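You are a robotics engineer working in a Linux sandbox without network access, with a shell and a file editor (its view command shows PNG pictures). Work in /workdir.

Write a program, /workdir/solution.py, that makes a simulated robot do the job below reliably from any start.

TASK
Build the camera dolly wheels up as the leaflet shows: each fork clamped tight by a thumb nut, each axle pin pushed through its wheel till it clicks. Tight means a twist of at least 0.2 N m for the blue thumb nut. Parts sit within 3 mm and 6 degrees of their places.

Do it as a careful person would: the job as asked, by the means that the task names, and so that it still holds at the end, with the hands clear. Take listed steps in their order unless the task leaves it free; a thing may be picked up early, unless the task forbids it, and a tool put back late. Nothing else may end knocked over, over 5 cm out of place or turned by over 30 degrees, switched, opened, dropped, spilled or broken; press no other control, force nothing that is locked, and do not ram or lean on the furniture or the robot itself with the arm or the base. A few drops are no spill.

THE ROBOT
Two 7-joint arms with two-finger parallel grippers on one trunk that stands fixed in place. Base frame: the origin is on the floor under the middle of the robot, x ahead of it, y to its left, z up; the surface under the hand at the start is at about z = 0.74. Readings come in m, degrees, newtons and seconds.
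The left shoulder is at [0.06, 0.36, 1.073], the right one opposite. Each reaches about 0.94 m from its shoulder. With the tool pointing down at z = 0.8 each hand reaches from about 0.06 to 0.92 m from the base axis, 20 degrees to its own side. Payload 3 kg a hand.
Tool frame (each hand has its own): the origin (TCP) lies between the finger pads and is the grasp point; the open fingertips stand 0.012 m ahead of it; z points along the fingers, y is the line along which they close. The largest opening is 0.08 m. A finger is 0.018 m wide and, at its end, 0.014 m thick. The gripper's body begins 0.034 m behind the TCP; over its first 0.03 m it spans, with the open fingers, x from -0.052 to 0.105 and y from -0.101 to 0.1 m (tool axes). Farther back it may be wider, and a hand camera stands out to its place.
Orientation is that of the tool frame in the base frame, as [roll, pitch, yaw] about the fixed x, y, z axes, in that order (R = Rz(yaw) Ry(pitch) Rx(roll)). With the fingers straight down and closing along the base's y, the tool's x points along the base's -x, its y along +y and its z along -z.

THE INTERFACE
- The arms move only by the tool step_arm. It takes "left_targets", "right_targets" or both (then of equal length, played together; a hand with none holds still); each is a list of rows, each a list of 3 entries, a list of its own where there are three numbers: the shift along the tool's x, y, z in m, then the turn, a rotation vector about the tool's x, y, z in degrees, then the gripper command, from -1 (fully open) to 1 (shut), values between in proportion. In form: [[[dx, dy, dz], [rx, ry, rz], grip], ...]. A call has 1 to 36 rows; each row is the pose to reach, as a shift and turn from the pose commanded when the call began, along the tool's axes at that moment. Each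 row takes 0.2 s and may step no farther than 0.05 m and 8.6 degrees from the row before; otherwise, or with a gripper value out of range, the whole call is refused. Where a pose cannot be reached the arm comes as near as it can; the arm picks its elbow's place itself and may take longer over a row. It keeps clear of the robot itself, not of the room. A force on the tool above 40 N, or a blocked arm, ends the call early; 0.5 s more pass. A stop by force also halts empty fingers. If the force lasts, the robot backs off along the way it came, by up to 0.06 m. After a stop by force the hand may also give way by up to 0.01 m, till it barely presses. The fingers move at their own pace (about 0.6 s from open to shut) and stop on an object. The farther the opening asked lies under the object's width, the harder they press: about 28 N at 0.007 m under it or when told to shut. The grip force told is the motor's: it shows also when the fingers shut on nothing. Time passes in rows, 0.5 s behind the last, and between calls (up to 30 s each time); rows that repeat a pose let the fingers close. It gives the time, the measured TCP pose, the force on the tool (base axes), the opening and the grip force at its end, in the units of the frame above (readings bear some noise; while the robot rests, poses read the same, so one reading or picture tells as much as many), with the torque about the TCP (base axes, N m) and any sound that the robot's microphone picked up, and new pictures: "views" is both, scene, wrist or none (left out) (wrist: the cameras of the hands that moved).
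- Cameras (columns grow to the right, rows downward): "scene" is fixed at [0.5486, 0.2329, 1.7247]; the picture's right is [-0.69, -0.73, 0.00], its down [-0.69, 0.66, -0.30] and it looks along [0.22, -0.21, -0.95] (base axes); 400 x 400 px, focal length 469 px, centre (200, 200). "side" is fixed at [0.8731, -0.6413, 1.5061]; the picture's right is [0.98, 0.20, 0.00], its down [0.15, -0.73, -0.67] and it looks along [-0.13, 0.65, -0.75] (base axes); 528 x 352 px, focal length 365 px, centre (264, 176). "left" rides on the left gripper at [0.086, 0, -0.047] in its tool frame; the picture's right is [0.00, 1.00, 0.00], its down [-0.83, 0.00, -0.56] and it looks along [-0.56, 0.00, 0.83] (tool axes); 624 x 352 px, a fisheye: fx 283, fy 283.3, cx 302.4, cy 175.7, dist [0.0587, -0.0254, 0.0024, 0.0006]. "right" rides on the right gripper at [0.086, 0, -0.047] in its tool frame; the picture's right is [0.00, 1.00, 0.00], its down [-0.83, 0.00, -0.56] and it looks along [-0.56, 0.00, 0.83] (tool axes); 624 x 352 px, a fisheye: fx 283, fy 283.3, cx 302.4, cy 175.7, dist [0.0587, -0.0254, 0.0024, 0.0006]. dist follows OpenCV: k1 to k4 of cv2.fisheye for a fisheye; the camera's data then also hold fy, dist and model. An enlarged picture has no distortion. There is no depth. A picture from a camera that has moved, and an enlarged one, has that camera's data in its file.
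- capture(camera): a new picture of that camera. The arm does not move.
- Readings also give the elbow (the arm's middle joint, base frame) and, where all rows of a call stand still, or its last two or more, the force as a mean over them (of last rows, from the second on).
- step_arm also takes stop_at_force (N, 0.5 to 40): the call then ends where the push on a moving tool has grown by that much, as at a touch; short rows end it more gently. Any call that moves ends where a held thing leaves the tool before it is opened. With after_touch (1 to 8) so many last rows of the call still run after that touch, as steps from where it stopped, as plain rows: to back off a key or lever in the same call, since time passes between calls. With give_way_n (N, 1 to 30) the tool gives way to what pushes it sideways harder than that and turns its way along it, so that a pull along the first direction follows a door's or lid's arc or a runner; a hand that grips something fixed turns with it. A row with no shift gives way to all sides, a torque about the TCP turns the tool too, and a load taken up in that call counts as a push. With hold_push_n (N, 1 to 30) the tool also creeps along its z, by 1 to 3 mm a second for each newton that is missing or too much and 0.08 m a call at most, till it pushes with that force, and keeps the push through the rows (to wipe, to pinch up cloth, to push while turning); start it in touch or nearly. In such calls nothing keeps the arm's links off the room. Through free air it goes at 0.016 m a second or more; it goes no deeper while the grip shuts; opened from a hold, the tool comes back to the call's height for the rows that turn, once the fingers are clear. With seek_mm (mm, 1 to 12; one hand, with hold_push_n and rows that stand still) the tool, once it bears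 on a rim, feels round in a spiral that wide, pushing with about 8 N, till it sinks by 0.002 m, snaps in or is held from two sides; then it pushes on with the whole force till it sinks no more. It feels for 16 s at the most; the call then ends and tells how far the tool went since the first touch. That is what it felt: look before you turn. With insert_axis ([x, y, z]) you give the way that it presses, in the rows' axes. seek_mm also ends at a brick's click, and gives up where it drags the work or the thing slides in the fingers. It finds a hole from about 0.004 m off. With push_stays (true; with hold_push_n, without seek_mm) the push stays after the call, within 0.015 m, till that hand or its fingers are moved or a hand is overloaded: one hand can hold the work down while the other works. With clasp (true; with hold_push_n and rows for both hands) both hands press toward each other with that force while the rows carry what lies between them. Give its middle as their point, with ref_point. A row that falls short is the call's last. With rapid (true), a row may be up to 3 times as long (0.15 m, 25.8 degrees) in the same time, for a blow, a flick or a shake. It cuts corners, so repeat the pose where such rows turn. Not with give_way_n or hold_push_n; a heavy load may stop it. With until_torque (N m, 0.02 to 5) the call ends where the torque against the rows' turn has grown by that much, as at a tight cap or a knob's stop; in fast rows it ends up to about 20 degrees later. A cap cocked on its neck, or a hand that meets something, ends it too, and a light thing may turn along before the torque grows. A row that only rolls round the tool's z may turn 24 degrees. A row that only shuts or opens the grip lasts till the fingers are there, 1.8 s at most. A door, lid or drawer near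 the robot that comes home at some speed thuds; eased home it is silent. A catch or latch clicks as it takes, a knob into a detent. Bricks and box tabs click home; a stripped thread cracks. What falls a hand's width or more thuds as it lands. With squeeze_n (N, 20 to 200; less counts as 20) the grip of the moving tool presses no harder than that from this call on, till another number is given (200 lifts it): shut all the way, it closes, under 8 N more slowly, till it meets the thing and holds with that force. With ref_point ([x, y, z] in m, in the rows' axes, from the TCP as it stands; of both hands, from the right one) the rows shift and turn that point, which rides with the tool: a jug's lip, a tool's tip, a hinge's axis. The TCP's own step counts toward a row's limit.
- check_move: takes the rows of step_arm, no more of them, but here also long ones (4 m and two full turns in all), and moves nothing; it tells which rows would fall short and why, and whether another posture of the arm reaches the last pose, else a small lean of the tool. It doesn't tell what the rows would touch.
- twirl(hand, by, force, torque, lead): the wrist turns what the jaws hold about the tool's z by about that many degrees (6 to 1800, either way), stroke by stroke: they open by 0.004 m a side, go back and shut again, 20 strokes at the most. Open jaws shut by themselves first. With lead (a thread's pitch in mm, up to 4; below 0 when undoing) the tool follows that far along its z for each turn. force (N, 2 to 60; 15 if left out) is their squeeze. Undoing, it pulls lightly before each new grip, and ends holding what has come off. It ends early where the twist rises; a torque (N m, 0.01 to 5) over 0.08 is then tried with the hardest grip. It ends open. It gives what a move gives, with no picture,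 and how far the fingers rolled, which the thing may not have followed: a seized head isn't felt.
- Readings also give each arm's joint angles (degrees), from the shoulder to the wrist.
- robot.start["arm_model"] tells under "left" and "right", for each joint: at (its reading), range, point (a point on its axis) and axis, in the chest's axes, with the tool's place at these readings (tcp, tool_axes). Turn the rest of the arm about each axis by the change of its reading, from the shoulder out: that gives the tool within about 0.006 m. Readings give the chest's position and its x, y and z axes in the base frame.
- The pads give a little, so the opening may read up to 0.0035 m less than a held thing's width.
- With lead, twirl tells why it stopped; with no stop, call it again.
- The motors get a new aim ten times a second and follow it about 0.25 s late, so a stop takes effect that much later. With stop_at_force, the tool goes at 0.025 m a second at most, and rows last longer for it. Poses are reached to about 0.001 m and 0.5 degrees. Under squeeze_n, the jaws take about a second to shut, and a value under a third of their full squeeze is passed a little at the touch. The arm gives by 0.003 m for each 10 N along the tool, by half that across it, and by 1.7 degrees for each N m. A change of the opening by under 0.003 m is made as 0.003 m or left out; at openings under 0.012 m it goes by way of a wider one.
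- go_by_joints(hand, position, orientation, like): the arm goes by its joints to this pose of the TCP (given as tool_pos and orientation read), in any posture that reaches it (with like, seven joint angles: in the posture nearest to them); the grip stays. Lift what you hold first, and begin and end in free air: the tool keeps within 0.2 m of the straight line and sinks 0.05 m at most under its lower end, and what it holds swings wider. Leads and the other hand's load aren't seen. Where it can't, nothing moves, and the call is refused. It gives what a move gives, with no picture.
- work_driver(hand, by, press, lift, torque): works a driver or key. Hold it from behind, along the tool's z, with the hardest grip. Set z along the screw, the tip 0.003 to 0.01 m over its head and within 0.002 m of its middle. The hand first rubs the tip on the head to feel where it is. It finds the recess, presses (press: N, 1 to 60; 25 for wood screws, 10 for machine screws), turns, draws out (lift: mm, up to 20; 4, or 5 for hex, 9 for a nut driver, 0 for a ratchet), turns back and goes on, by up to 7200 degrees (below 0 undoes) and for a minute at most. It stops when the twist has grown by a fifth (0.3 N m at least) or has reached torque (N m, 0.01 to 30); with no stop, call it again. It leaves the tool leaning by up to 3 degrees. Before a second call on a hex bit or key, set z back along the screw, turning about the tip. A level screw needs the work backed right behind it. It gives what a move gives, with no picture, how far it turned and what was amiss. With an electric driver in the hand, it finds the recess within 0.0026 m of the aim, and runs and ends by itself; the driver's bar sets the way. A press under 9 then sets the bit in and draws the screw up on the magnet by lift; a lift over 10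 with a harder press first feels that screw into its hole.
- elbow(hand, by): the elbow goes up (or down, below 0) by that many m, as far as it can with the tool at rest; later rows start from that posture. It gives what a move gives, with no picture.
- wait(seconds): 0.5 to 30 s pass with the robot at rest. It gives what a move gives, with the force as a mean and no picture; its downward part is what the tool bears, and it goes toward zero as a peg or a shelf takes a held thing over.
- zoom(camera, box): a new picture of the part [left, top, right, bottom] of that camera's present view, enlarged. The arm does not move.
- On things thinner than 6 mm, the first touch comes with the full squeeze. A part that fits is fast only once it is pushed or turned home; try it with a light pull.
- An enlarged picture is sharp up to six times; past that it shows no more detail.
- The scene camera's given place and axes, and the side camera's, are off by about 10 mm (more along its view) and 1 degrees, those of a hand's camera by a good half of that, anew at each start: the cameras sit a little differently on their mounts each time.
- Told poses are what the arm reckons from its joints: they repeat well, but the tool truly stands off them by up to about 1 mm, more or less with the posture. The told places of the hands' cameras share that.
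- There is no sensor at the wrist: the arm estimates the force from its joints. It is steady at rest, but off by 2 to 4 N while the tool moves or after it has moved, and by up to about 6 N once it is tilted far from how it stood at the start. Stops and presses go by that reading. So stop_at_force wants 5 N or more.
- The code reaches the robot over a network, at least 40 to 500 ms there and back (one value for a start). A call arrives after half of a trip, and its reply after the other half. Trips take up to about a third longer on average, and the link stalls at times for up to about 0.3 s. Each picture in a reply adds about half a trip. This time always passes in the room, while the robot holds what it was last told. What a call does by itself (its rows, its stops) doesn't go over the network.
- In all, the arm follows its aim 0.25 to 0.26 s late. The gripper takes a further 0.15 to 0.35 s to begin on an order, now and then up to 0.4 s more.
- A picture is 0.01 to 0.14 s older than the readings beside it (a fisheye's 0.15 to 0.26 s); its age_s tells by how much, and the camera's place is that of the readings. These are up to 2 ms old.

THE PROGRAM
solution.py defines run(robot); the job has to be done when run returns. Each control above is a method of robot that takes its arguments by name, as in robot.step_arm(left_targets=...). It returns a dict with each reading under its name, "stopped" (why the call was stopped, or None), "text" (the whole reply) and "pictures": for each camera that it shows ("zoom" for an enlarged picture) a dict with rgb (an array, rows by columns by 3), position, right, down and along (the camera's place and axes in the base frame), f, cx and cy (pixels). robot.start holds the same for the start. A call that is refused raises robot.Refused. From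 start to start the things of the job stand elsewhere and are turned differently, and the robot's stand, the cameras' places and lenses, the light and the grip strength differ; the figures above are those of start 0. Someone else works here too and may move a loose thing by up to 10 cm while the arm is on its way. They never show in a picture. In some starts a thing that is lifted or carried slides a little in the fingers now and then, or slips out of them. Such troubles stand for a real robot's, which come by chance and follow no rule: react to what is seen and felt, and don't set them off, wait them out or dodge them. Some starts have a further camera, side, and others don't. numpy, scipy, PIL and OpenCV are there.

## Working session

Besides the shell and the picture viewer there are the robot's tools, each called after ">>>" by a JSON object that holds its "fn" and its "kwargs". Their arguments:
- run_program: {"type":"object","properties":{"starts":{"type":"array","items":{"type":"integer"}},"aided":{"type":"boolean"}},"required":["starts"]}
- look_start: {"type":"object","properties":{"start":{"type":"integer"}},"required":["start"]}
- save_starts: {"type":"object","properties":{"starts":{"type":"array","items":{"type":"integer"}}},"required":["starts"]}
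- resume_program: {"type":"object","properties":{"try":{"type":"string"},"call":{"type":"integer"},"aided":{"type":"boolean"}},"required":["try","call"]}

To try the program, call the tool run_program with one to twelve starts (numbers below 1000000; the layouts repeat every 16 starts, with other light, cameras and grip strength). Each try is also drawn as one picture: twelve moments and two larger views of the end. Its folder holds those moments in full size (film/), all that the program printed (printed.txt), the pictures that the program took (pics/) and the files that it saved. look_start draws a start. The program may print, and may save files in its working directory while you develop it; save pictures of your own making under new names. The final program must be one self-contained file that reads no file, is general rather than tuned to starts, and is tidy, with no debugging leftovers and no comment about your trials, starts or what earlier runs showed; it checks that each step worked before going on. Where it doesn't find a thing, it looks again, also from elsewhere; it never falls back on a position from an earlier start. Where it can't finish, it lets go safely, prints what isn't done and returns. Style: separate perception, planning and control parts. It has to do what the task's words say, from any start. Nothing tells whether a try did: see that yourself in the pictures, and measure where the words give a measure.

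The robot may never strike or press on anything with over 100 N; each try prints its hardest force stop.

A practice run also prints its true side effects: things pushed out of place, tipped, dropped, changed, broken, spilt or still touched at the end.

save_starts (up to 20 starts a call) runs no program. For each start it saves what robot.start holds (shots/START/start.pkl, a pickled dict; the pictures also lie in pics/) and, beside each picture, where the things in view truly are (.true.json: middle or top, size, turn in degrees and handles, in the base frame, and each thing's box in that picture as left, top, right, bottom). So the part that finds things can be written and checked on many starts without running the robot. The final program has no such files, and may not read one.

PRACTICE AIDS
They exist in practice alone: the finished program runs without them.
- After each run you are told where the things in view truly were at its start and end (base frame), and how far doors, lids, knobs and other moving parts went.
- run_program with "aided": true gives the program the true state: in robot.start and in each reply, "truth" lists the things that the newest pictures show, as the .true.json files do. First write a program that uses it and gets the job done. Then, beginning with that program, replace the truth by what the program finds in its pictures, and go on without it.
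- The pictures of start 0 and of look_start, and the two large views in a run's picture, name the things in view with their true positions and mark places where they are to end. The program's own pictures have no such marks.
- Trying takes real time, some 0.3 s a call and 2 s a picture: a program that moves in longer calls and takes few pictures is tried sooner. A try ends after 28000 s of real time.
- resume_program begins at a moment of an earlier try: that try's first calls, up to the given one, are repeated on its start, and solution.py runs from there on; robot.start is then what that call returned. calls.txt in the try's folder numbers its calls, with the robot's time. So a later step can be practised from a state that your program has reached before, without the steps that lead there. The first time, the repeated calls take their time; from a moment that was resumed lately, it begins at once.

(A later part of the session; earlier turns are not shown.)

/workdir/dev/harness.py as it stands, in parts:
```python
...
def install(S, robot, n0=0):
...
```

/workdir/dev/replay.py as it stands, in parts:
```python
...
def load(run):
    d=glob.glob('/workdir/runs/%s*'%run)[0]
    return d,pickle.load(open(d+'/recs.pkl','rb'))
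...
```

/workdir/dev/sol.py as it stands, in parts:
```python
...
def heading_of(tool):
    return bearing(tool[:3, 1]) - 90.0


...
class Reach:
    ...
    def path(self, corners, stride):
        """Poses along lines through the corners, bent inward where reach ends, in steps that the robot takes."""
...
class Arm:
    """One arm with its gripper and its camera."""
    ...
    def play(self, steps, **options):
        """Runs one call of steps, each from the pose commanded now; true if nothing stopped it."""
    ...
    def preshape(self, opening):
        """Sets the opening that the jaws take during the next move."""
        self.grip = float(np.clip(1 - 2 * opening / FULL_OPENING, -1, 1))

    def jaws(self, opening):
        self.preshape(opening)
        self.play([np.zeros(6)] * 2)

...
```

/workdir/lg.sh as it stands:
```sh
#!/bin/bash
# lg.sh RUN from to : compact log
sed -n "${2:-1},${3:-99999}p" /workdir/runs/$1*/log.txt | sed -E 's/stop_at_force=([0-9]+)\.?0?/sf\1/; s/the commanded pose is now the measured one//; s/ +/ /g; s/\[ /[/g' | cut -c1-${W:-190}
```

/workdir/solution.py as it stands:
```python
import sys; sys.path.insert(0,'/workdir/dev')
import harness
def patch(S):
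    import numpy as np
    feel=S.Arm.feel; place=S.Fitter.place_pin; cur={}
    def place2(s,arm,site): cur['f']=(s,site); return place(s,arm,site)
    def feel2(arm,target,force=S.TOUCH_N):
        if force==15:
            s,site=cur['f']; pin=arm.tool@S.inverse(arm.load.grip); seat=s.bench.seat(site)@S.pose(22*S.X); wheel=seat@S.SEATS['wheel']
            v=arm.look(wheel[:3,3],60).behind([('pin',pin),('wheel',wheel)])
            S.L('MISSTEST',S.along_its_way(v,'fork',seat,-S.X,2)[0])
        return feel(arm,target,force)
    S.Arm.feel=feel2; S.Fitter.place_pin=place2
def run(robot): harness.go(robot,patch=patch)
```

```bash
cd /workdir; for d in runs/028*; do echo $d; grep -E "along_its_way .* nut|twirl|MISSTEST|pin_has|!!|END" $d/log.txt | sed -E 's/ +/ /g; s/by=60 force=60 torque=0.22//; s/the twist at the wrist rose to the torque asked for/ROSE/g' | cut -c1-150; grep -m1 -oE "w2[45]\.[0-9]/[0-9]+" $d/log.txt | head -1; done
```

```text
runs/028_start33
 288.0 #125 along_its_way p31 nut 0.84 [-0.2 0. 6. 0.1 -0.1 -0. ]
 366.2 #161 along_its_way p32 nut 0.76 [-0. 0. 0.6 0. -0. 0. ]
 460.8 #198 twirl l 0  [619.5 -31.2 775.6] hd-22/0 F [-1.6 -3.3 2.1] Tz -0.05 w39.0/0 j7 16.2 fingers rolled: 60.0 | strokes: 3
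 487.2 #208 twirl l 0  [619.2 -30. 775.7] hd-31/0 F [-0.6 -0.1 0.1] Tz -0.03 w38.8/0 j7 9.0 fingers rolled: 60.0 | strokes: 1
 519.9 #218 twirl l 0  [618.5 -29.7 776.5] hd30/0 F [ 1. -1.7 1.9] Tz -0.08 w38.8/0 j7 61.7 ROSE fingers rolled: 2.0 | strokes: 2 | stopped: ROSE
 523.0 #221 along_its_way p33 nut 0.76 [-0. 0.1 0.5 0. -0.1 0. ]
 557.6 #238 along_its_way p36 nut 0.77 [-0.2 0.1 6.2 0. -0. 0. ]
 635.8 #274 along_its_way p37 nut 0.80 [-0. 0. 0.3 0.2 -0.1 0. ]
 729.7 #311 twirl l 0  [733.2 8.5 775.4] hd-12/0 F [ 2.3 -0.8 0.8] Tz 0.02 w38.8/0 j7 15.4 fingers rolled: 60.0 | strokes: 2
 765.9 #321 twirl l 0  [733. 8.4 776.2] hd-30/0 F [ 0.2 -0.6 -0.4] Tz -0.13 w38.8/0 j7 -0.5 fingers rolled: 60.0 | strokes: 3
 793.3 #331 twirl l 0  [733. 8.5 776.2] hd-13/0 F [ 1.3 -0.8 0.2] Tz -0.29 w38.8/0 j7 15.2 fingers rolled: 60.0 | strokes: 1
 830.9 #341 twirl l 0  [732.8 9.4 776.7] hd-31/0 F [-0.8 -0.3 1.9] Tz -0.09 w38.8/0 j7 -0.7 fingers rolled: 60.0 | strokes: 3
 853.6 #353 along_its_way p38 nut 0.79 [ 0. 0. -0.1 0.1 -0.1 0. ]
 896.5 #372 along_its_way p41 nut 0.77 [ 0. 0. 6.6 -0.1 0.1 -0. ]
 978.5 #412 along_its_way p42 nut 0.77 [-0.1 0.1 -0.9 -0. -0. -0. ]
1060.3 #445 twirl r 0  [ 636.7 -116.9 774.2] hd126/0 F [ 0.1 -1.5 0.8] Tz 0.14 w39.2/0 j7 -91.3 fingers rolled: 60.0 | strokes: 2
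1096.6 #455 twirl r 0  [ 636.8 -116.9 776.2] hd175/0 F [-1.4 1.3 -0.2] Tz 0.11 w39.2/0 j7 -130.9 fingers rolled: 60.0 | strokes: 2
1132.5 #465 twirl r 0  [ 637.3 -117.1 776.3] hd171/0 F [-1.1 0.2 1. ] Tz 0.03 w38.6/0 j7 -127.2 ROSE fingers rolled: 48.0 | strokes: 2 | stopped: ROSE
1135.9 #468 along_its_way p43 nut 0.76 [ 0. -0. -0.9 0.1 -0. -0. ]
1178.4 #487 along_its_way p46 nut 0.79 [ 0.2 -0. 5.9 0. 0.1 -0. ]
1252.8 #523 along_its_way p47 nut 0.69 [ 0.1 -0.1 0.8 0.3 0. -0. ]
1281.3 #538 along_its_way p48 nut 0.69 [ 0.2 -0.2 -0. 0.2 -0. 0. ]
1377.2 #575 twirl r 0  [756.4 -95. 774. ] hd150/0 F [-1.9 -2.1 0.6] Tz 0.13 w38.8/0 j7 -118.2 fingers rolled: 60.0 | strokes: 3
1403.4 #585 twirl r 0  [756.5 -95.8 774.1] hd141/1 F [ 0.1 -0.7 -0.7] Tz 0.16 w39.2/0 j7 -110.0 fingers rolled: 60.0 | strokes: 1
1440.5 #595 twirl r 0  [756.1 -97.1 774.4] hd129/0 F [-1.1 -1.3 1.3] Tz 0.22 w39.2/0 j7 -97.9 fingers rolled: 60.0 | strokes: 3
1475.9 #605 twirl r 0  [755.8 -97.2 775.1] hd146/0 F [-1.6 1. 0.2] Tz 0.14 w38.6/0 j7 -113.3 fingers rolled: 60.0 | strokes: 2
1497.8 #617 along_its_way p49 nut 0.68 [ 0.1 -0.2 -0.2 0.3 0.1 0. ]
1643.6 #695 MISSTEST 0.04000695419688168
1646.5 #696 == pin_has_entered right near right
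1646.5 #697 -> pin_has_entered False
1655.7 #703 MISSTEST 0.03166640628648137
1658.6 #704 == pin_has_entered right near right
1658.6 #705 -> pin_has_entered True
1706.0 #729 MISSTEST 0.048852359450106665
1709.0 #730 == pin_has_entered right far right
1709.0 #731 -> pin_has_entered True
1795.3 #769 MISSTEST 0.07689336523023789
1798.3 #770 == pin_has_entered left near left
1798.3 #771 -> pin_has_entered True
1846.4 #795 MISSTEST 0.10820532266425854
1849.5 #796 == pin_has_entered left far left
1849.5 #797 -> pin_has_entered True
1885.5 #812 END real 3323s pics 91
w24.0/0
runs/028_start34
 253.3 #113 !! bring the fork has swung in the fingers
 403.3 #177 along_its_way p50 nut 0.89 [-0.1 -0.1 6.7 -0.2 -0.2 -0. ]
 481.2 #217 along_its_way p51 nut 0.78 [-0.2 0.1 -0.2 -0. -0.2 -0. ]
 565.3 #250 twirl l 0  [614. 11.3 777.4] hd-26/0 F [-2.1 -0.3 0.8] Tz 0.08 w59.3/0 j7 12.7 fingers rolled: 60.0 | strokes: 3
 568.0 #252 !! turn_nut the fingers lost a nut
 596.8 #261 along_its_way p55 nut 0.88 [-0.2 0. -0.3 -0.2 -0.2 0. ]
 669.1 #291 twirl l 0  [577.7 -11.4 775.4] hd38/0 F [-1.6 -0.3 2.1] Tz 0.04 w38.4/0 j7 69.2 ROSE fingers rolled: 2.0 | strokes: 2 | stopped: ROSE
 671.8 #294 along_its_way p56 nut 0.81 [-0.2 0.1 -0.5 0.1 -0.1 -0. ]
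 709.8 #313 along_its_way p59 nut 0.79 [ 0.3 0.1 6.8 -0.2 0.2 -0. ]
 783.1 #353 along_its_way p60 nut 0.74 [-0.1 0.1 -0.5 -0.1 -0.1 -0. ]
 841.5 #382 twirl r 0  [ 619.2 -104. 774.3] hd129/0 F [-0.4 0.4 0.3] Tz -0.07 w39.1/0 j7 -91.0 fingers rolled: 60.0 | strokes: 1
 877.4 #392 twirl r 0  [ 618.6 -103.9 775.4] hd132/0 F [ 0.5 -0.8 0.2] Tz -0.04 w38.8/0 j7 -90.1 fingers rolled: 60.0 | strokes: 3
 911.2 #402 twirl r 0  [ 618.2 -103.8 775.6] hd151/0 F [ 0.7 -0.8 0.3] Tz 0.09 w38.4/0 j7 -105.2 fingers rolled: 60.0 | strokes: 2
 935.5 #412 twirl r 0  [ 618.3 -103.6 775.5] hd142/0 F [-1.2 -0.1 1.1] Tz -0.1 w38.8/0 j7 -97.0 fingers rolled: 60.0 | strokes: 1
 954.3 #424 along_its_way p61 nut 0.00 [-0.1 0.1 -0.8 -0. -0. 0. ]
 960.9 #427 along_its_way p62 nut 0.83 [ 0.1 0. 0.3 -0.1 0. -0. ]
 996.5 #445 along_its_way p65 nut 0.74 [ 0.4 0.2 5.5 -0.3 0.2 0. ]
1057.0 #477 along_its_way p66 nut 0.73 [ 0.4 -0.2 0.7 0.2 0.1 0. ]
1132.0 #510 twirl r 0  [729.9 -61.6 774.2] hd-164/0 F [-0.7 0.5 2.1] Tz -0.1 w38.8/0 j7 -154.0 ROSE fingers rolled: 17.0 | strokes: 2 | stopped: ROSE
1134.7 #513 along_its_way p67 nut 0.79 [ 0.2 -0.2 -0.4 0.2 0. 0. ]
1171.6 #532 along_its_way p70 nut 0.84 [ 0. 0. 6.8 -0.2 -0.1 -0. ]
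1249.7 #572 along_its_way p71 nut 0.81 [-0.2 0.2 -0.6 -0. -0.1 -0. ]
1321.8 #601 twirl l 0  [699.1 33.9 775.6] hd-27/1 F [-1.2 0.7 1.5] Tz 0.08 w38.8/0 j7 1.9 fingers rolled: 60.0 | strokes: 3
1356.0 #611 twirl l 0  [699. 33.5 776.4] hd-11/1 F [-1.4 -0.3 1.6] Tz 0.11 w38.8/0 j7 17.9 fingers rolled: 60.0 | strokes: 2
1386.2 #621 twirl l 0  [699.2 33.5 776.5] hd27/1 F [-2.2 0.9 1.3] Tz 0.13 w38.8/0 j7 51.6 ROSE fingers rolled: 2.0 | strokes: 2 | stopped: ROSE
1388.9 #624 along_its_way p72 nut 0.82 [-0.2 0.2 -0.3 -0.1 -0.2 -0. ]
1426.5 #646 !! bring a wheel slipped from the fingers
1590.7 #723 MISSTEST 0.0
1593.1 #724 == pin_has_entered right near right
1593.1 #725 -> pin_has_entered False
1600.3 #731 MISSTEST 0.0
1602.7 #732 == pin_has_entered right near right
1602.7 #733 -> pin_has_entered False
1609.7 #739 MISSTEST 0.0
1655.3 #764 MISSTEST 0.0
1657.7 #765 == pin_has_entered right far right
1657.7 #766 -> pin_has_entered False
1664.7 #772 MISSTEST 0.0
1667.0 #773 == pin_has_entered right far right
1667.0 #774 -> pin_has_entered False
1673.9 #780 MISSTEST 0.0
1761.3 #823 MISSTEST 0.09909710572810622
1763.7 #824 == pin_has_entered left near left
1763.7 #825 -> pin_has_entered True
1805.3 #849 MISSTEST 0.0868193439339429
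1807.6 #850 == pin_has_entered left far left
1807.6 #851 -> pin_has_entered True
1839.0 #866 END real 3317s pics 126
w25.1/24
runs/028_start37
 261.9 #124 along_its_way p31 nut 0.76 [-0. 0. 6.7 -0.1 -0.1 -0. ]
 337.0 #164 along_its_way p32 nut 0.84 [-0.2 0.1 -0.7 0. -0.2 -0. ]
 396.9 #193 twirl r 0  [ 636.3 -104.7 773.8] hd128/0 F [-0.8 0. -0.1] Tz 0.02 w39.0/0 j7 -88.6 fingers rolled: 60.0 | strokes: 1
 429.6 #203 twirl r 0  [ 635.4 -104.1 775.3] hd-175/0 F [-0.9 1. 1.4] Tz 0.15 w39.0/0 j7 -137.3 ROSE fingers rolled: 16.0 | strokes: 2 | stopped: ROSE
 432.6 #206 along_its_way p33 nut 0.83 [-0.1 0.1 -0.9 0. -0. 0. ]
 471.6 #225 along_its_way p36 nut 0.76 [ 0.4 0.1 6.3 -0.2 0.3 -0. ]
 542.0 #261 along_its_way p37 nut 0.78 [ 0.3 0.1 -0.4 0.1 0.1 -0. ]
 610.0 #290 twirl r 0  [751.9 -78.9 774.8] hd-148/1 F [-1.7 1.5 1.8] Tz 0.09 w38.7/0 j7 -172.2 ROSE fingers rolled: 1.0 | strokes: 2 | stopped: ROSE
 613.0 #293 along_its_way p38 nut 0.77 [ 0.2 -0. -0.6 0.1 0.1 -0. ]
 650.1 #312 along_its_way p41 nut 0.88 [ 0.3 0.1 5.6 -0.1 0.1 0. ]
 714.5 #344 along_its_way p42 nut 0.78 [-0. 0.1 1.3 0. -0.1 -0. ]
 741.7 #359 along_its_way p43 nut 0.79 [ 0. 0. -0.1 0.1 -0. -0. ]
 811.8 #388 twirl l 0  [613.6 -1.9 775.4] hd28/0 F [ 1.6 -0.5 -0.5] Tz -0.04 w38.5/0 j7 58.2 ROSE fingers rolled: 2.0 | strokes: 2 | stopped: ROSE
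 814.8 #391 along_its_way p44 nut 0.79 [-0.1 0.1 -0.1 0.1 -0. -0. ]
 845.3 #408 along_its_way p47 nut 0.87 [ 0.1 -0. 6.5 -0.1 -0. -0. ]
 917.6 #444 along_its_way p48 nut 0.78 [-0.1 0.1 0.3 0.1 0. -0. ]
 987.8 #473 twirl l 0  [730.1 14.7 775.4] hd25/0 F [ 0.4 -1. -1.9] Tz -0.16 w38.5/0 j7 52.1 ROSE fingers rolled: 17.0 | strokes: 2 | stopped: ROSE
 990.8 #476 along_its_way p49 nut 0.79 [-0. 0.1 -0.2 0.1 -0.1 -0. ]
1118.9 #553 MISSTEST 0.06932199973178056
1121.5 #554 == pin_has_entered left near left
1121.5 #555 -> pin_has_entered True
1171.7 #581 MISSTEST 0.07973174390172644
1174.3 #582 == pin_has_entered right near right
1174.3 #583 -> pin_has_entered True
1209.0 #599 !! mount a pin is no longer where it was
1308.6 #640 MISSTEST 0.05823622533809097
1311.1 #641 == pin_has_entered left far left
1311.1 #642 -> pin_has_entered True
1361.3 #668 MISSTEST 0.03536144565234096
1363.8 #669 == pin_has_entered right far right
1363.8 #670 -> pin_has_entered True
1396.7 #685 END real 2465s pics 100
w24.0/0
runs/028_start38
 189.3 #79 !! mount a fork slipped from the fingers
 288.8 #133 along_its_way p33 nut 0.90 [ 0.3 0.1 5.1 -0. 0. -0. ]
 354.0 #165 along_its_way p34 nut 0.76 [ 0.1 0.1 1. -0. -0.1 -0. ]
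 381.3 #180 along_its_way p35 nut 0.78 [ 0.1 0.1 -0.3 -0. 0.1 -0. ]
 457.6 #213 twirl l 0  [627.3 17.4 773.6] hd40/0 F [ 0.5 1. -2.6] Tz 0.16 w39.0/0 j7 65.9 ROSE fingers rolled: 2.0 | strokes: 2 | stopped: ROSE
 461.2 #216 along_its_way p36 nut 0.79 [ 0. 0. -0.4 0.1 -0.1 -0. ]
 491.2 #233 along_its_way p39 nut 0.79 [-0. -0. 5.6 -0.1 -0.1 -0. ]
 555.6 #265 along_its_way p40 nut 0.77 [ 0.2 -0. 1.2 0.1 -0. -0. ]
 583.3 #280 along_its_way p41 nut 0.75 [ 0.1 0. -0.3 0.1 -0. -0. ]
 665.8 #313 twirl l 0  [748.1 1.5 774.5] hd-26/0 F [ 1.2 -1.6 -1.2] Tz 0.06 w38.7/0 j7 3.7 fingers rolled: 60.0 | strokes: 3
 698.0 #323 twirl l 0  [748. 2.4 774.3] hd28/0 F [ 0.1 -0.5 -2.3] Tz 0.12 w39.0/0 j7 53.6 ROSE fingers rolled: 16.0 | strokes: 2 | stopped: ROSE
 701.4 #326 along_its_way p42 nut 0.79 [ 0. 0.2 -0.2 0.1 -0.1 -0. ]
 718.2 #334 !! bring a nut slipped from the fingers
 780.8 #359 along_its_way p49 nut 0.71 [ 0.3 0.2 6.7 -0.3 0.3 -0. ]
 857.1 #399 along_its_way p50 nut 0.78 [ 0. -0. -0.7 0. 0. 0. ]
 927.0 #432 twirl r 0  [610.1 -71.2 773.2] hd132/0 F [ 1. -1.1 -0.2] Tz -0.13 w39.3/0 j7 -92.0 fingers rolled: 60.0 | strokes: 1
 953.2 #442 twirl r 0  [610.2 -70.5 774.1] hd123/0 F [-0.2 -0.7 -0.4] Tz -0.04 w39.0/0 j7 -80.6 fingers rolled: 60.0 | strokes: 1
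 978.1 #452 twirl r 0  [609.8 -70.7 774.7] hd140/0 F [-0.1 -0.2 -0.7] Tz -0.15 w38.4/0 j7 -94.2 fingers rolled: 60.0 | strokes: 1
1007.6 #462 twirl r 0  [609.9 -70.4 774.9] hd-179/0 F [ 0.6 1.8 -1.4] Tz -0.08 w38.1/0 j7 -129.1 ROSE fingers rolled: 2.0 | strokes: 2 | stopped: ROSE
1010.4 #465 along_its_way p51 nut 0.79 [ 0. -0. -0.9 0.2 0.2 -0. ]
1086.4 #500 along_its_way p57 nut 0.78 [ 0.3 0.1 5.8 -0.2 0.1 -0. ]
1155.6 #536 along_its_way p58 nut 0.84 [ 0.4 -0.1 0.8 0.1 0.1 -0. ]
1182.1 #551 along_its_way p59 nut 0.82 [ 0.4 -0.2 -0.2 0.2 0.1 -0. ]
1255.4 #584 twirl r 0  [ 726.5 -102.1 774.4] hd-179/0 F [ 0.6 1.5 -1.1] Tz -0.03 w38.4/0 j7 -141.2 ROSE fingers rolled: 2.0 | strokes: 2 | stopped: RO
1258.4 #587 along_its_way p60 nut 0.84 [ 0.4 -0.1 -0. 0.2 0.1 -0. ]
1391.5 #665 MISSTEST 0.05584304771051225
1394.0 #666 == pin_has_entered left near left
1394.0 #667 -> pin_has_entered True
1439.0 #691 MISSTEST 0.012273897264162286
1441.5 #692 == pin_has_entered left far left
1441.5 #693 -> pin_has_entered True
1523.3 #731 MISSTEST 0.030784841541844354
1525.8 #732 == pin_has_entered right near right
1525.8 #733 -> pin_has_entered True
1575.6 #758 MISSTEST 0.012212755206381699
1578.2 #759 == pin_has_entered right far right
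1578.2 #760 -> pin_has_entered True
1611.5 #775 END real 2835s pics 99
w24.0/0
```

View /workdir/runs/028_start34/film.png

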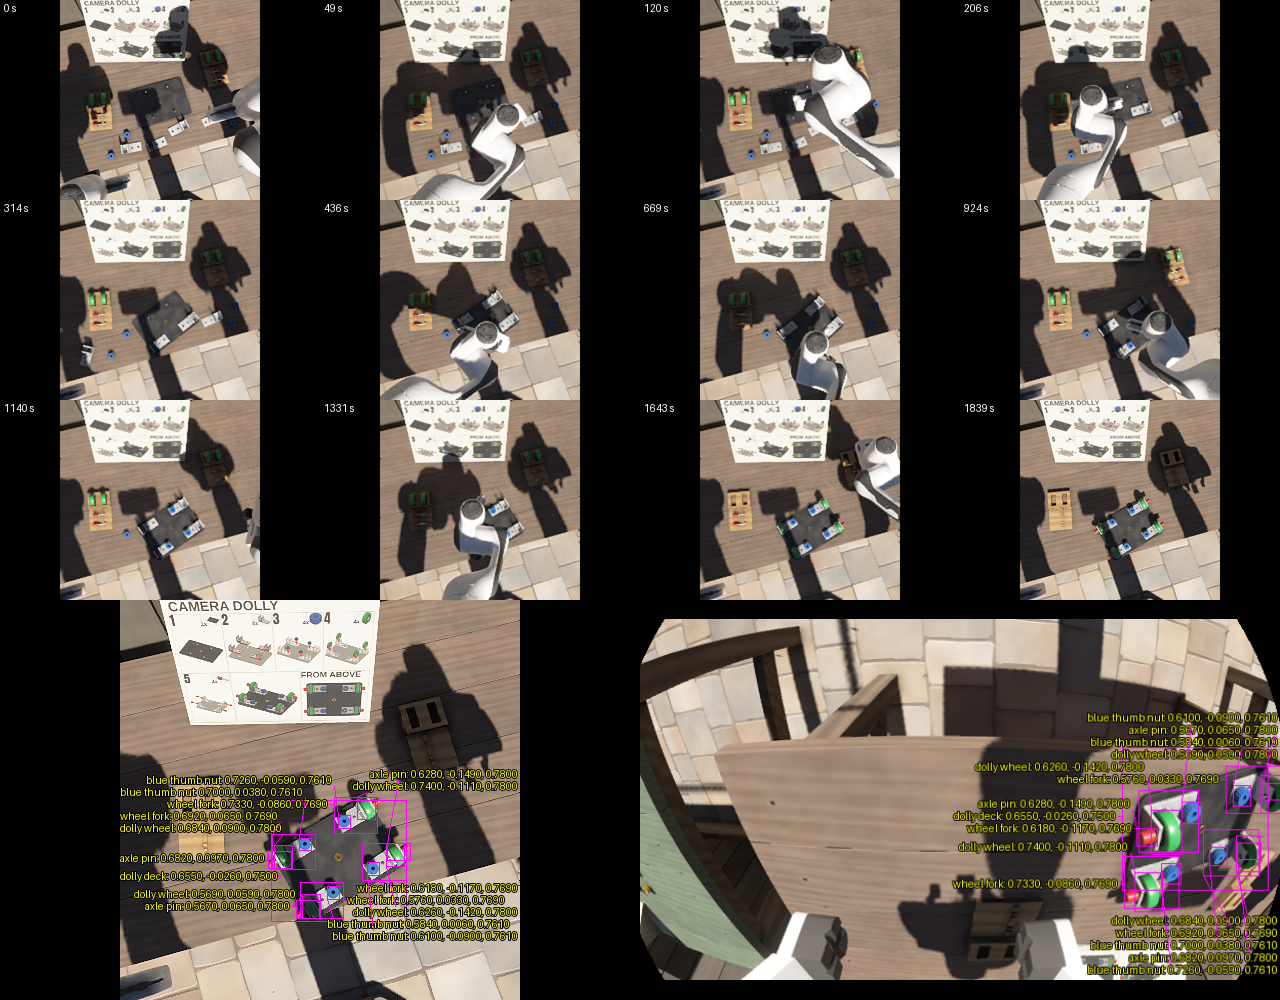

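```bash
cd /workdir && grep -n "#217 along" runs/028_start34/log.txt | cut -d: -f1; a=$(grep -n "#217 along" runs/028_start34/log.txt | cut -d: -f1); W=150 ./lg.sh 028_start34 $a $((a+62)); grep -h "heard" runs/028*/log.txt | sed -E 's/.*heard/heard/' | sort | uniq -c; grep "detect p[0-9]* fork" runs/028_start34/log.txt | cut -c1-250
```

```text
317
 481.2 #217 along_its_way p51 nut 0.78 [-0.2 0.1 -0.2 -0. -0.2 -0. ]
 481.2 #217 == grab_nut left near left
 483.8 #218 l 8 [614.4 8.5 806.1] hd68/0 F [-1.3 -1.4 2. ] Tz 0.06 w33.1/0 j7 94.9 
 484.7 #219 l 2 [614.2 7.5 802.4] hd68/0 F [-0.9 -0.4 1.7] Tz 0.23 w33.1/0 j7 95.0 
 487.0 #220 l 9 sf8 [613.9 9. 773.9] hd68/0 F [-0.4 0.1 2.6] Tz 0.27 w33.1/0 j7 94.2 
 488.2 #221 l 2 [613.8 9. 774. ] hd68/0 F [0.3 -0.4 2.6] Tz 0.28 w25.1/24 j7 94.2 
 488.2 #221 == tighten_nut left near left
 488.2 #221 == turn_nut left 6.0
 489.1 #222 l 2 [613.8 9. 774. ] hd68/0 F [-2.5 1.1 4.7] Tz 0.32 w25.1/25 j7 94.2 
 492.0 #223 l 11 rapid=True [614.4 8.2 773.5] hd145/0 F [-1.2 0.6 3.9] Tz 0.28 w25.1/24 j7 -154.6 
 493.3 #224 l 2 [614.3 8.4 772.2] hd145/0 F [-0.6 0.2 2.3] Tz 0.24 w33.1/0 j7 -154.6 
 495.9 #225 l 10 rapid=True [614.4 8.8 773.6] hd43/0 F [-1.5 -0.6 2.3] Tz 0.0 w33.1/0 j7 73.1 
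 497.2 #226 l 2 [613.1 9. 773.6] hd42/0 F [-4.1 0. 2.1] Tz 0.09 w25.1/24 j7 72.9 
 499.8 #227 l 10 rapid=True [614.9 9.8 773.1] hd145/0 F [-1.2 3.2 1.1] Tz 0.24 w25.5/23 j7 -154.4 
 501.5 #228 l 2 [614.9 9.8 773.2] hd145/0 F [-1.9 -0.5 0.4] Tz 0.04 w33.1/0 j7 -154.5 
 504.1 #229 l 10 rapid=True [613.8 9.1 773.9] hd43/0 F [-0.7 -1. 1.3] Tz 0.08 w33.1/0 j7 73.6 
 505.4 #230 l 2 [614.1 8.7 773.7] hd42/0 F [-3.3 0.6 2.4] Tz 0.14 w25.1/24 j7 72.9 
 508.0 #231 l 10 rapid=True [614.2 7.9 772.9] hd145/0 F [0.1 -2. 1.2] Tz 0.3 w25.5/24 j7 -154.5 
 509.3 #232 l 2 [614.2 8.3 772.7] hd145/0 F [-0.9 0.1 1.8] Tz 0.01 w33.1/0 j7 -154.6 
 511.9 #233 l 10 rapid=True [614.4 9.1 773.3] hd43/0 F [-1.9 1.1 1.3] Tz 0.02 w33.1/0 j7 73.1 
 513.2 #234 l 2 [614.1 8.8 773.8] hd42/0 F [-2.9 0.5 3.8] Tz 0.14 w25.1/24 j7 72.6 
 515.7 #235 l 10 rapid=True [613.8 7.4 773.1] hd145/0 F [-3.1 -2.3 4.3] Tz 0.17 w25.1/24 j7 -153.9 
 516.9 #236 l 2 [614.1 8.5 772. ] hd145/0 F [-2. -0.4 2.1] Tz 0.04 w33.1/0 j7 -154.0 
 519.4 #237 l 10 rapid=True [614.4 8.3 773.6] hd43/0 F [-1.4 -0.7 0.5] Tz 0.02 w33.1/0 j7 73.7 
 520.8 #238 l 2 [613.6 8.8 773.5] hd42/0 F [-1.7 0.4 0.6] Tz 0.07 w25.1/24 j7 73.2 
 523.5 #239 l 10 rapid=True [614.5 9. 773.4] hd145/0 F [0.2 1.4 2.8] Tz 0.07 w25.1/24 j7 -153.9 
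 524.6 #240 l 2 [614.1 8.2 772.2] hd145/0 F [-1. -0.1 2.9] Tz 0.1 w33.1/0 j7 -153.8 
 527.2 #241 l 10 rapid=True [614.2 9.3 773.5] hd43/0 F [-1.5 -0.9 1.9] Tz 0.11 w33.1/0 j7 74.1 
 528.5 #242 l 2 [614. 8.8 773.4] hd42/0 F [-1.2 -0.4 2. ] Tz 0.11 w25.1/24 j7 73.6 
 531.1 #243 l 10 rapid=True [613.9 8.4 773.2] hd145/0 F [-0.1 -1.3 4.1] Tz 0.16 w25.1/24 j7 -154.0 
 532.2 #244 l 2 [614.1 8.2 772. ] hd145/0 F [-0.8 -1. 2.4] Tz 0.13 w33.1/0 j7 -154.0 
 534.8 #245 l 10 rapid=True [614. 8.1 773.6] hd43/0 F [-1.5 -0.8 1.8] Tz 0.02 w33.1/0 j7 74.3 
 536.3 #246 l 2 [613.7 8.8 773.8] hd42/0 F [-1. 0.2 2.2] Tz 0.1 w25.1/24 j7 74.0 
 538.9 #247 l 10 rapid=True [614.7 9.3 773.3] hd145/0 F [0.3 0.4 4. ] Tz 0.36 w25.1/24 j7 -153.7 
 540.2 #248 l 2 [613.4 8.5 772.4] hd145/0 F [-0.7 -0.2 2.7] Tz 0.08 w33.1/0 j7 -153.5 
 542.9 #249 l 10 rapid=True [613.4 8.2 773.4] hd42/0 F [-1.1 0.6 1.5] Tz -0.04 w33.1/0 j7 73.9 
 565.3 #250 twirl l 0 by=60 force=60 torque=0.22 [614. 11.3 777.4] hd-26/0 F [-2.1 -0.3 0.8] Tz 0.08 w59.3/0 j7 12.7 fingers rolled: 60.0 | strokes: 3
 566.4 #251 l 3 rapid=True [615.6 13.3 778.7] hd51/0 F [0.1 2. 4.2] Tz -0.14 w59.7/1 j7 78.8 
 566.4 #251 == turn_nut left 2
 568.0 #252 l 2 [614.1 12. 778.6] hd51/0 F [-1.6 -0.5 1.5] Tz 0.07 w0.0/16 j7 78.7 
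 568.0 #252 !! turn_nut the fingers lost a nut
 568.0 #252 == free_hand
 569.1 #253 l 3 [614.1 12.1 808.5] hd51/0 F [-0.9 0.3 0.2] Tz -0.08 w0.0/15 j7 79.0 
 569.1 #253 == find_deck
 572.3 #254 l 13 [563.1 45. 932.4] hd-25/12 F [-1.1 -0.1 1.1] Tz 0.04 w80.2/0 j7 11.9 
 572.3 #255 detect p52 deck 7.6s 0.32[654.4 -27.8 747.9]/119/t0 0.19[866.5 -318.5 748. ]/71/t0
 581.9 #256 l 7 [622.2 -12.7 989.6] hd0/10 F [-1.4 -0.2 0.9] Tz -0.04 w80.2/0 j7 31.5 
 581.9 #257 detect p53 deck 4.8s 0.51[654.9 -28.3 747.9]/117/t0 0.14[917.7 71.1 748. ]/87/t0
 581.9 #257 ==== advance [1, 1, 1, 1] deck [654.9 -28.3] 117.3
 581.9 #257 == search nut 
 589.4 #258 l 10 [604.4 43.7 902. ] hd-65/5 F [-1.1 -1.7 0.9] Tz 0.03 w80.2/0 j7 -27.8 
 589.4 #259 detect_stray p54 nut 4.1s 0.36[578. -19.6 750. ]/0/t0 0.70[577.8 -12.4 761.6]/-156/t2
 589.4 #259 -> search True
 589.4 #259 ==== advance [1, 1, 1, 1] deck [654.9 -28.3] 117.3
 589.4 #259 == finish_nut left near left
 596.8 #260 l 13 [576.4 26.1 843.3] hd-153/0 F [-2. -0.6 1. ] Tz 0.12 w80.2/0 j7 -105.2 
 596.8 #261 relocate p55 fork 0.85 [0.2 0.6 0.1 0. 0. 1.7] at [578. -11.4 748.1] 119.0 
 596.8 #261 along_its_way p55 nut 0.88 [-0.2 0. -0.3 -0.2 -0.2 0. ]
 596.8 #261 == grab_nut left near left
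 601.7 #262 l 20 [577.4 -1.1 833.7] hd8/0 F [-0.5 1.7 1.7] Tz 0.15 w34.6/0 j7 40.8 
 604.1 #263 l 9 [577.2 -11.2 805.4] hd65/0 F [-1.4 0.3 2.9] Tz 0.09 w34.6/0 j7 91.4 
 605.0 #264 l 2 [578.3 -11.3 802.4] hd64/0 F [-1.4 -0.4 2.2] Tz 0.05 w34.6/0 j7 90.9 
 607.4 #265 l 9 sf8 [578. -11.9 774.3] hd64/0 F [-1.6 -0.4 1.5] Tz 0.14 w34.6/0 j7 91.1 
     16 heard: snap
   9.6 #6 detect p2 fork 6.9s 0.82[645.8 -63.7 756.4]/-76/t0 0.81[601.6  43.9 757.1]/99/t0 0.77[613.6 152.8 758.1]/86/t0
  32.5 #17 detect p7 fork 8.5s 0.81[649.5 -62.3 757. ]/-76/t0 0.78[605.7  45.  757.8]/98/t0 0.76[617.7 154.  758.6]/86/t0
  61.2 #28 detect p12 fork 7.7s 0.75[643.1 -66.3 757. ]/-76/t0 0.25[854.5 211.5 752.6]/-7/t0 0.20[ 667.7 -120.   745.1]/96/t0
  88.1 #39 detect p17 fork 12.6s 0.83[645.5 -63.2 756.8]/-76/t0 0.81[601.3  44.2 756.7]/99/t0 0.78[613.1 153.1 758.5]/86/t0
 120.4 #54 detect p24 fork 6.6s 0.78[648.3 -70.2 769.7]/-78/t0 0.77[ 646.2 -222.7  769. ]/-81/t0 0.71[607.1  38.  770. ]/97/t0
 144.2 #64 detect p16 fork 4.6s 0.77[617.9 154.2 755. ]/84/t0 0.34[856.9 245.4 755. ]/-99/t0 0.28[771.6 270.9 755. ]/-11/t0 0.25[874.  207.8 755. ]/169/t0 0.20[611.8 217.  755. ]/-77/t0
 144.2 #64 detect p17 fork 4.8s 0.83[646.5 -64.4 755. ]/-77/t0 0.81[604.1  43.8 755. ]/98/t0 0.49[618.1 153.2 755. ]/87/t0 0.22[611.5  96.  755. ]/-98/t0 0.17[656.4 133.1 755. ]/89/t0
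 144.2 #64 detect p23 fork 5.0s 0.59[ 643.8 -220.5  755. ]/-80/t0 0.29[ 922.9 -304.3  755. ]/89/t0 0.28[ 831.1 -317.6  755. ]/-179/t0 0.22[ 881.3 -343.3  755. ]/-90/t0
 144.2 #64 detect p24 fork 4.0s 0.75[646.9 -66.6 755.1]/-77/t0 0.68[603.3  41.5 755.1]/98/t0 0.61[ 647.8 -220.8  755. ]/-81/t0 0.25[709.7 -56.8 755. ]/-88/t0
```

```bash
cd /workdir && ls runs/028_start34 runs/028_start34/film; grep "==== advance" runs/028_start34/log.txt | sed -E 's/ +/ /g'; sed -n 248,253p runs/028_start34/calls.txt | cut -c1-300; python - <<'EOF'
import json,glob
f=sorted(glob.glob('/workdir/shots/0/pics/*scene*.true.json')+glob.glob('/workdir/shots/0/*scene*.true.json'))
d=json.load(open(f[0])); d=d['things'] if isinstance(d,dict) else d
for t in d[:5]: print(t)
EOF
```

```text
runs/028_start34:
calls.txt
film
film.png
log.txt
ov
pics
printed.txt
recs.pkl
solution.py
states

runs/028_start34/film:
00_0s.png
01_49s.png
02_120s.png
03_206s.png
04_314s.png
05_436s.png
06_669s.png
07_924s.png
08_1140s.png
09_1331s.png
10_1643s.png
11_1839s.png
 144.2 #64 ==== advance [0, 0, 0, 0] deck [782.1 -19.6] 91.4
 190.1 #79 ==== advance [0, 1, 0, 0] deck [780.7 -20.3] 91.5
 214.3 #95 ==== advance [1, 1, 0, 0] deck [782.5 -18.6] 91.4
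 232.1 #105 ==== advance [1, 1, 0, 0] deck [689.2 -20.1] 111.3
 272.8 #122 ==== advance [1, 1, 0, 0] deck [688.6 -20.2] 111.1
 285.0 #125 ==== advance [1, 1, 0, 0] deck [688.6 -20.2] 111.1
 338.2 #142 ==== advance [1, 1, 0, 1] deck [687.8 -21.4] 111.9
 370.3 #160 ==== advance [1, 1, 1, 1] deck [688.2 -19.7] 111.2
 581.9 #257 ==== advance [1, 1, 1, 1] deck [654.9 -28.3] 117.3
 589.4 #259 ==== advance [1, 1, 1, 1] deck [654.9 -28.3] 117.3
 671.8 #294 ==== advance [2, 1, 1, 1] deck [654.1 -28.7] 116.4
 960.9 #427 ==== advance [2, 2, 1, 1] deck [651.9 -34.4] 113.7
1134.7 #513 ==== advance [2, 2, 1, 2] deck [656.5 -32.9] 107.8
1388.9 #624 ==== advance [2, 2, 2, 2] deck [656.7 -30.7] 106.1
1412.8 #639 ==== advance [3, 2, 2, 2] deck [653.5 -29.7] 105.2
1429.8 #648 ==== advance [3, 2, 2, 2] deck [655.4 -29.1] 104.5
1446.7 #651 ==== advance [3, 2, 2, 2] deck [655.4 -29.1] 104.5
1483.8 #667 ==== advance [3, 3, 2, 2] deck [650.2 -28.1] 107.2
1506.6 #682 ==== advance [3, 3, 2, 3] deck [654.2 -29.3] 104.4
1536.0 #694 ==== advance [3, 3, 2, 3] deck [654.2 -29.3] 104.4
1540.5 #696 ==== advance [3, 3, 2, 3] deck [654.2 -29.3] 104.4
1569.6 #711 ==== advance [3, 3, 3, 3] deck [655.1 -31.8] 106.0
1636.5 #753 ==== advance [3, 4, 3, 3] deck [651.1 -27.9] 107.7
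1701.2 #794 ==== advance [3, 4, 3, 4] deck [657.2 -32.6] 105.2
1738.0 #810 ==== advance [3, 4, 3, 4] deck [657.2 -32.6] 105.2
1740.2 #812 ==== advance [3, 4, 3, 4] deck [657.2 -32.6] 105.2
1788.8 #838 ==== advance [4, 4, 3, 4] deck [655.3 -28.5] 105.8
248 540.2 s step_arm
249 542.9 s step_arm
250 565.3 s twirl
251 566.4 s step_arm
252 568.0 s step_arm
253 569.1 s step_arm
{'name': 'dolly deck', 'centre': [0.801, -0.048, 0.75], 'size': [0.25, 0.18, 0.021], 'yaw': -111.0, 'tilt': 0, 'foot_top_z': [0.74, 0.761], 'box': [145, 119, 275, 225]}
{'name': 'wheel fork', 'centre': [0.615, 0.029, 0.761], 'size': [0.041, 0.038, 0.084], 'yaw': 96.0, 'tilt': 90, 'foot_top_z': [0.74, 0.782], 'box': [225, 232, 263, 273]}
{'name': 'dolly wheel', 'centre': [0.864, 0.289, 0.771], 'size': [0.05, 0.05, 0.018], 'yaw': -153.0, 'tilt': 90, 'foot_top_z': [0.746, 0.796], 'box': [60, 241, 85, 258]}
{'name': 'wheel fork', 'centre': [0.62, 0.159, 0.761], 'size': [0.041, 0.038, 0.084], 'yaw': 80.0, 'tilt': 90, 'foot_top_z': [0.74, 0.782], 'box': [176, 274, 220, 312]}
{'name': 'dolly wheel', 'centre': [0.886, 0.244, 0.771], 'size': [0.05, 0.05, 0.018], 'yaw': -153.0, 'tilt': 90, 'foot_top_z': [0.746, 0.796], 'box': [71, 220, 95, 236]}
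```

```bash
cd /workdir && for d in runs/028*; do grep -oE "w2[45]\.[0-9]/[1-9][0-9]" $d/log.txt | head -2 | tr '\n' ' '; echo; done; cat > dev/exp9.py <<'EOF'
import sys,pickle; sys.path.insert(0,'/workdir/dev')
import numpy as np, harness, sol as S
from sol import *
def run(robot):
    robot.start.setdefault('pictures',{}); robot.start['pictures'].setdefault('left',pickle.load(open('/workdir/shots/0/start.pkl','rb'))['pictures']['left'])
    r,done=harness.install(S,robot,249); L=S.L
    arm=Arm(r,'left')
    def truth(tag):
        rep=robot.capture(camera='left')
        T=rep['truth']; T=T['things'] if isinstance(T,dict) else T
        print(tag,[(t['name'],t['centre'],t['yaw']) for t in T if 'nut' in t['name'] or 'deck' in t['name']])
    truth('before')
    rep=robot.twirl(hand='left',by=60,force=60,torque=0.22); print(rep['text'])
    truth('after')
    done()
EOF
echo "import sys; sys.path.insert(0,'/workdir/dev')
from exp9 import run" > solution.py
```

```text
w25.0/21 w25.0/21 
w25.1/24 w25.1/24 
w25.0/26 w25.0/26 
w24.9/23 w24.9/23 
```

>>> {"fn": "resume_program", "kwargs": {"try": "028_start34", "call": 249, "aided": true}}

```text
start 34: the program ran to its end; ended at 557 s after 3 calls; force stops 0; side effects: dolly fork is still touched; picture: runs/029_start34/film.png
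truly, at the start (base frame, m): dolly deck middle [0.782, -0.02, 0.75], turned -89.0 degrees; wheel fork middle [0.604, 0.043, 0.761], turned 98.0 degrees; dolly wheel middle [0.864, 0.267, 0.771], turned 172.0 degrees; wheel fork middle [0.618, 0.153, 0.761], turned 85.0 degrees; dolly wheel middle [0.856, 0.218, 0.771], turned 172.0 degrees; wheel fork middle [0.646, -0.065, 0.761], turned -78.0 degrees; dolly wheel middle [0.922, -0.283, 0.771], turned 177.0 degrees; wheel fork middle [0.645, -0.219, 0.761], turned -82.0 degrees; dolly wheel middle [0.921, -0.333, 0.771], turned 177.0 degrees; blue thumb nut middle [0.606, 0.244, 0.748], turned -93.0 degrees; axle pin middle [0.752, 0.263, 0.756], turned -160.0 degrees; blue thumb nut middle [0.676, 0.159, 0.748], turned -80.0 degrees; axle pin middle [0.794, 0.256, 0.756], turned -160.0 degrees; blue thumb nut middle [0.68, -0.345, 0.748], turned -91.0 degrees; axle pin middle [0.811, -0.308, 0.756], turned -153.0 degrees; blue thumb nut middle [0.606, -0.303, 0.748], turned -119.0 degrees
truly, at the end (base frame, m): dolly deck middle [0.686, -0.022, 0.75], turned -74.0 degrees; wheel fork middle [0.607, 0.037, 0.769], turned -75.0 degrees; dolly wheel middle [0.864, 0.267, 0.771], turned 172.0 degrees; wheel fork middle [0.722, 0.069, 0.769], turned 109.0 degrees; dolly wheel middle [0.856, 0.218, 0.771], turned 172.0 degrees; wheel fork middle [0.649, -0.113, 0.769], turned -76.0 degrees; dolly wheel middle [0.922, -0.283, 0.771], turned 177.0 degrees; wheel fork middle [0.765, -0.081, 0.769], turned -76.0 degrees; dolly wheel middle [0.921, -0.333, 0.771], turned 177.0 degrees; blue thumb nut middle [0.614, 0.01, 0.761], turned -90.0 degrees; axle pin middle [0.752, 0.263, 0.756], turned -160.0 degrees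; blue thumb nut middle [0.676, 0.159, 0.748], turned -80.0 degrees; axle pin middle [0.794, 0.256, 0.756], turned -160.0 degrees; blue thumb nut middle [0.68, -0.345, 0.748], turned -91.0 degrees; axle pin middle [0.811, -0.308, 0.756], turned -153.0 degrees; blue thumb nut middle [0.606, -0.303, 0.748], turned -119.0 degrees
before [('dolly deck', [0.686, -0.023, 0.75], -74.0), ('blue thumb nut', [0.615, 0.009, 0.761], -90.0), ('blue thumb nut', [0.676, 0.159, 0.748], -80.0), ('blue thumb nut', [0.68, -0.345, 0.748], -91.0), ('blue thumb nut', [0.606, -0.303, 0.748], -119.0)]
time_s: 556.9
left_tool_pos: [0.6129, 0.0086, 0.7757]
left_orientation: [179.9, 0.0, -150.4]
left_force: [-0.9, -1.4, 1.4]
left_mean force: [-0.9, -0.92, 1.11]
left_wrist_torque: [-0.07, 0.1, 0.04]
left_width: 0.0395
left_grasp_force: 0.1
left_joint angles: [30.9, 43.2, 1.6, 101.1, -1.9, 35.7, 63.2]
left_elbow: [0.2959, 0.2159, 1.2469]
right_tool_pos: [0.5192, -0.3995, 0.9598]
right_orientation: [-179.8, 0.2, 179.8]
right_force: [-2.0, -1.8, 0.8]
right_mean force: [-1.98, -1.87, 0.84]
right_wrist_torque: [0.09, 0.04, -0.14]
right_width: 0.0399
right_grasp_force: 0.0
right_joint angles: [4.7, -5.4, -9.6, 143.0, -1.6, 42.1, -3.5]
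right_elbow: [0.1119, -0.3701, 1.3951]
chest position: [-0.0001, 0.0001, 1.073]
chest axes: [[1.0, 0.0, 0.0], [0.0, 1.0, 0.0], [0.0, 0.0, 1.0]]
fingers rolled: 2.0
strokes: 2
stopped: the twist at the wrist rose to the torque asked for
after [('dolly deck', [0.686, -0.022, 0.75], -74.0), ('blue thumb nut', [0.614, 0.01, 0.761], -90.0), ('blue thumb nut', [0.676, 0.159, 0.748], -80.0), ('blue thumb nut', [0.68, -0.345, 0.748], -91.0), ('blue thumb nut', [0.606, -0.303, 0.748], -119.0)]
```

```bash
cd /workdir && sed -i "s/^    truth('before')$//" dev/exp9.py && sed -i "s/print(rep\['text'\])/print([l for l in rep['text'].split(chr(10)) if not l.startswith(('right','chest'))])/" dev/exp9.py
```

```text
(no output)
```

>>> {"fn": "resume_program", "kwargs": {"try": "028_start34", "call": 249, "aided": true}}

```text
start 34: the program ran to its end; ended at 557 s after 2 calls; force stops 0; side effects: dolly fork is still touched; picture: runs/030_start34/film.png
truly, at the start (base frame, m): dolly deck middle [0.782, -0.02, 0.75], turned -89.0 degrees; wheel fork middle [0.604, 0.043, 0.761], turned 98.0 degrees; dolly wheel middle [0.864, 0.267, 0.771], turned 172.0 degrees; wheel fork middle [0.618, 0.153, 0.761], turned 85.0 degrees; dolly wheel middle [0.856, 0.218, 0.771], turned 172.0 degrees; wheel fork middle [0.646, -0.065, 0.761], turned -78.0 degrees; dolly wheel middle [0.922, -0.283, 0.771], turned 177.0 degrees; wheel fork middle [0.645, -0.219, 0.761], turned -82.0 degrees; dolly wheel middle [0.921, -0.333, 0.771], turned 177.0 degrees; blue thumb nut middle [0.606, 0.244, 0.748], turned -93.0 degrees; axle pin middle [0.752, 0.263, 0.756], turned -160.0 degrees; blue thumb nut middle [0.676, 0.159, 0.748], turned -80.0 degrees; axle pin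 middle [0.794, 0.256, 0.756], turned -160.0 degrees; blue thumb nut middle [0.68, -0.345, 0.748], turned -91.0 degrees; axle pin middle [0.811, -0.308, 0.756], turned -153.0 degrees; blue thumb nut middle [0.606, -0.303, 0.748], turned -119.0 degrees
truly, at the end (base frame, m): dolly deck middle [0.686, -0.022, 0.75], turned -74.0 degrees; wheel fork middle [0.607, 0.037, 0.769], turned -76.0 degrees; dolly wheel middle [0.864, 0.267, 0.771], turned 172.0 degrees; wheel fork middle [0.722, 0.069, 0.769], turned 111.0 degrees; dolly wheel middle [0.856, 0.218, 0.771], turned 172.0 degrees; wheel fork middle [0.649, -0.113, 0.769], turned -79.0 degrees; dolly wheel middle [0.922, -0.283, 0.771], turned 177.0 degrees; wheel fork middle [0.765, -0.081, 0.769], turned -79.0 degrees; dolly wheel middle [0.921, -0.333, 0.771], turned 177.0 degrees; blue thumb nut middle [0.615, 0.01, 0.761], turned -90.0 degrees; axle pin middle [0.752, 0.263, 0.756], turned -160.0 degrees; blue thumb nut middle [0.676, 0.159, 0.748], turned -80.0 degrees; axle pin middle [0.794, 0.256, 0.756], turned -160.0 degrees; blue thumb nut middle [0.68, -0.345, 0.748], turned -91.0 degrees; axle pin middle [0.811, -0.308, 0.756], turned -153.0 degrees; blue thumb nut middle [0.606, -0.303, 0.748], turned -119.0 degrees
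['time_s: 556.7', 'left_tool_pos: [0.6133, 0.0082, 0.7749]', 'left_orientation: [179.9, 0.0, -150.0]', 'left_force: [-0.4, -3.6, 3.1]', 'left_mean force: [-0.62, -2.76, 2.79]', 'left_wrist_torque: [0.07, 0.06, 0.04]', 'left_width: 0.0395', 'left_grasp_force: 0.0', 'left_joint angles: [31.0, 43.4, 1.5, 100.9, -1.9, 35.8, 63.7]', 'left_elbow: [0.2961, 0.2151, 1.246]', 'fingers rolled: 2.0', 'strokes: 2', 'stopped: the twist at the wrist rose to the torque asked for']
after [('dolly deck', [0.686, -0.022, 0.75], -74.0), ('blue thumb nut', [0.615, 0.01, 0.761], -90.0), ('blue thumb nut', [0.676, 0.159, 0.748], -80.0), ('blue thumb nut', [0.68, -0.345, 0.748], -91.0), ('blue thumb nut', [0.606, -0.303, 0.748], -119.0)]
```

```bash
cd /workdir && cat > dev/exp9.py <<'EOF'
import sys,pickle,re; sys.path.insert(0,'/workdir/dev')
import numpy as np, harness, sol as S
from sol import *
def run(robot):
    robot.start.setdefault('pictures',{}); robot.start['pictures'].setdefault('left',pickle.load(open('/workdir/shots/0/start.pkl','rb'))['pictures']['left'])
    r,done=harness.install(S,robot,249); L=S.L
    arm=Arm(r,'left'); arm.preshape(33); h0=heading_of(arm.tool)
    def truth():
        rep=robot.capture(camera='left')
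        T=rep['truth']; T=T['things'] if isinstance(T,dict) else T
        return [t['yaw'] for t in T if ('nut' in t['name'] and t['centre'][2]>.755) or 'deck' in t['name']]
    def stroke(shut,step,n,tq,rapid):
        if shut: arm.jaws(0)
        a=heading_of(arm.tool)
        arm.play([np.array([0,0,0,0,0,step*(k+1)]) for k in range(n)],until_torque=tq,**({'rapid':True} if rapid else {}))
        turned=(a-heading_of(arm.tool)+10)%360-10
        print('shut' if shut else 'open',step,'tq',tq,'turned %.0f'%turned,(arm.stopped or '')[:100],flush=True)
        if shut: arm.jaws(33)
        m=int(np.ceil(abs(turned)/25.7))
        if m: arm.play([np.array([0,0,0,0,0,-turned*(k+1)/m]) for k in range(m)],rapid=True)
    for step,n,rapid in((25.7,10,True),(6,10,False)):
        for tq in (.1,.15,.2,.25,.3,.4): stroke(False,step,n,tq,rapid)
        for tq in (.15,.2,.25,.3,.35,.4,.5): stroke(True,step,n,tq,rapid)
        print(truth())
    done()
EOF
```

```text
(no output)
```

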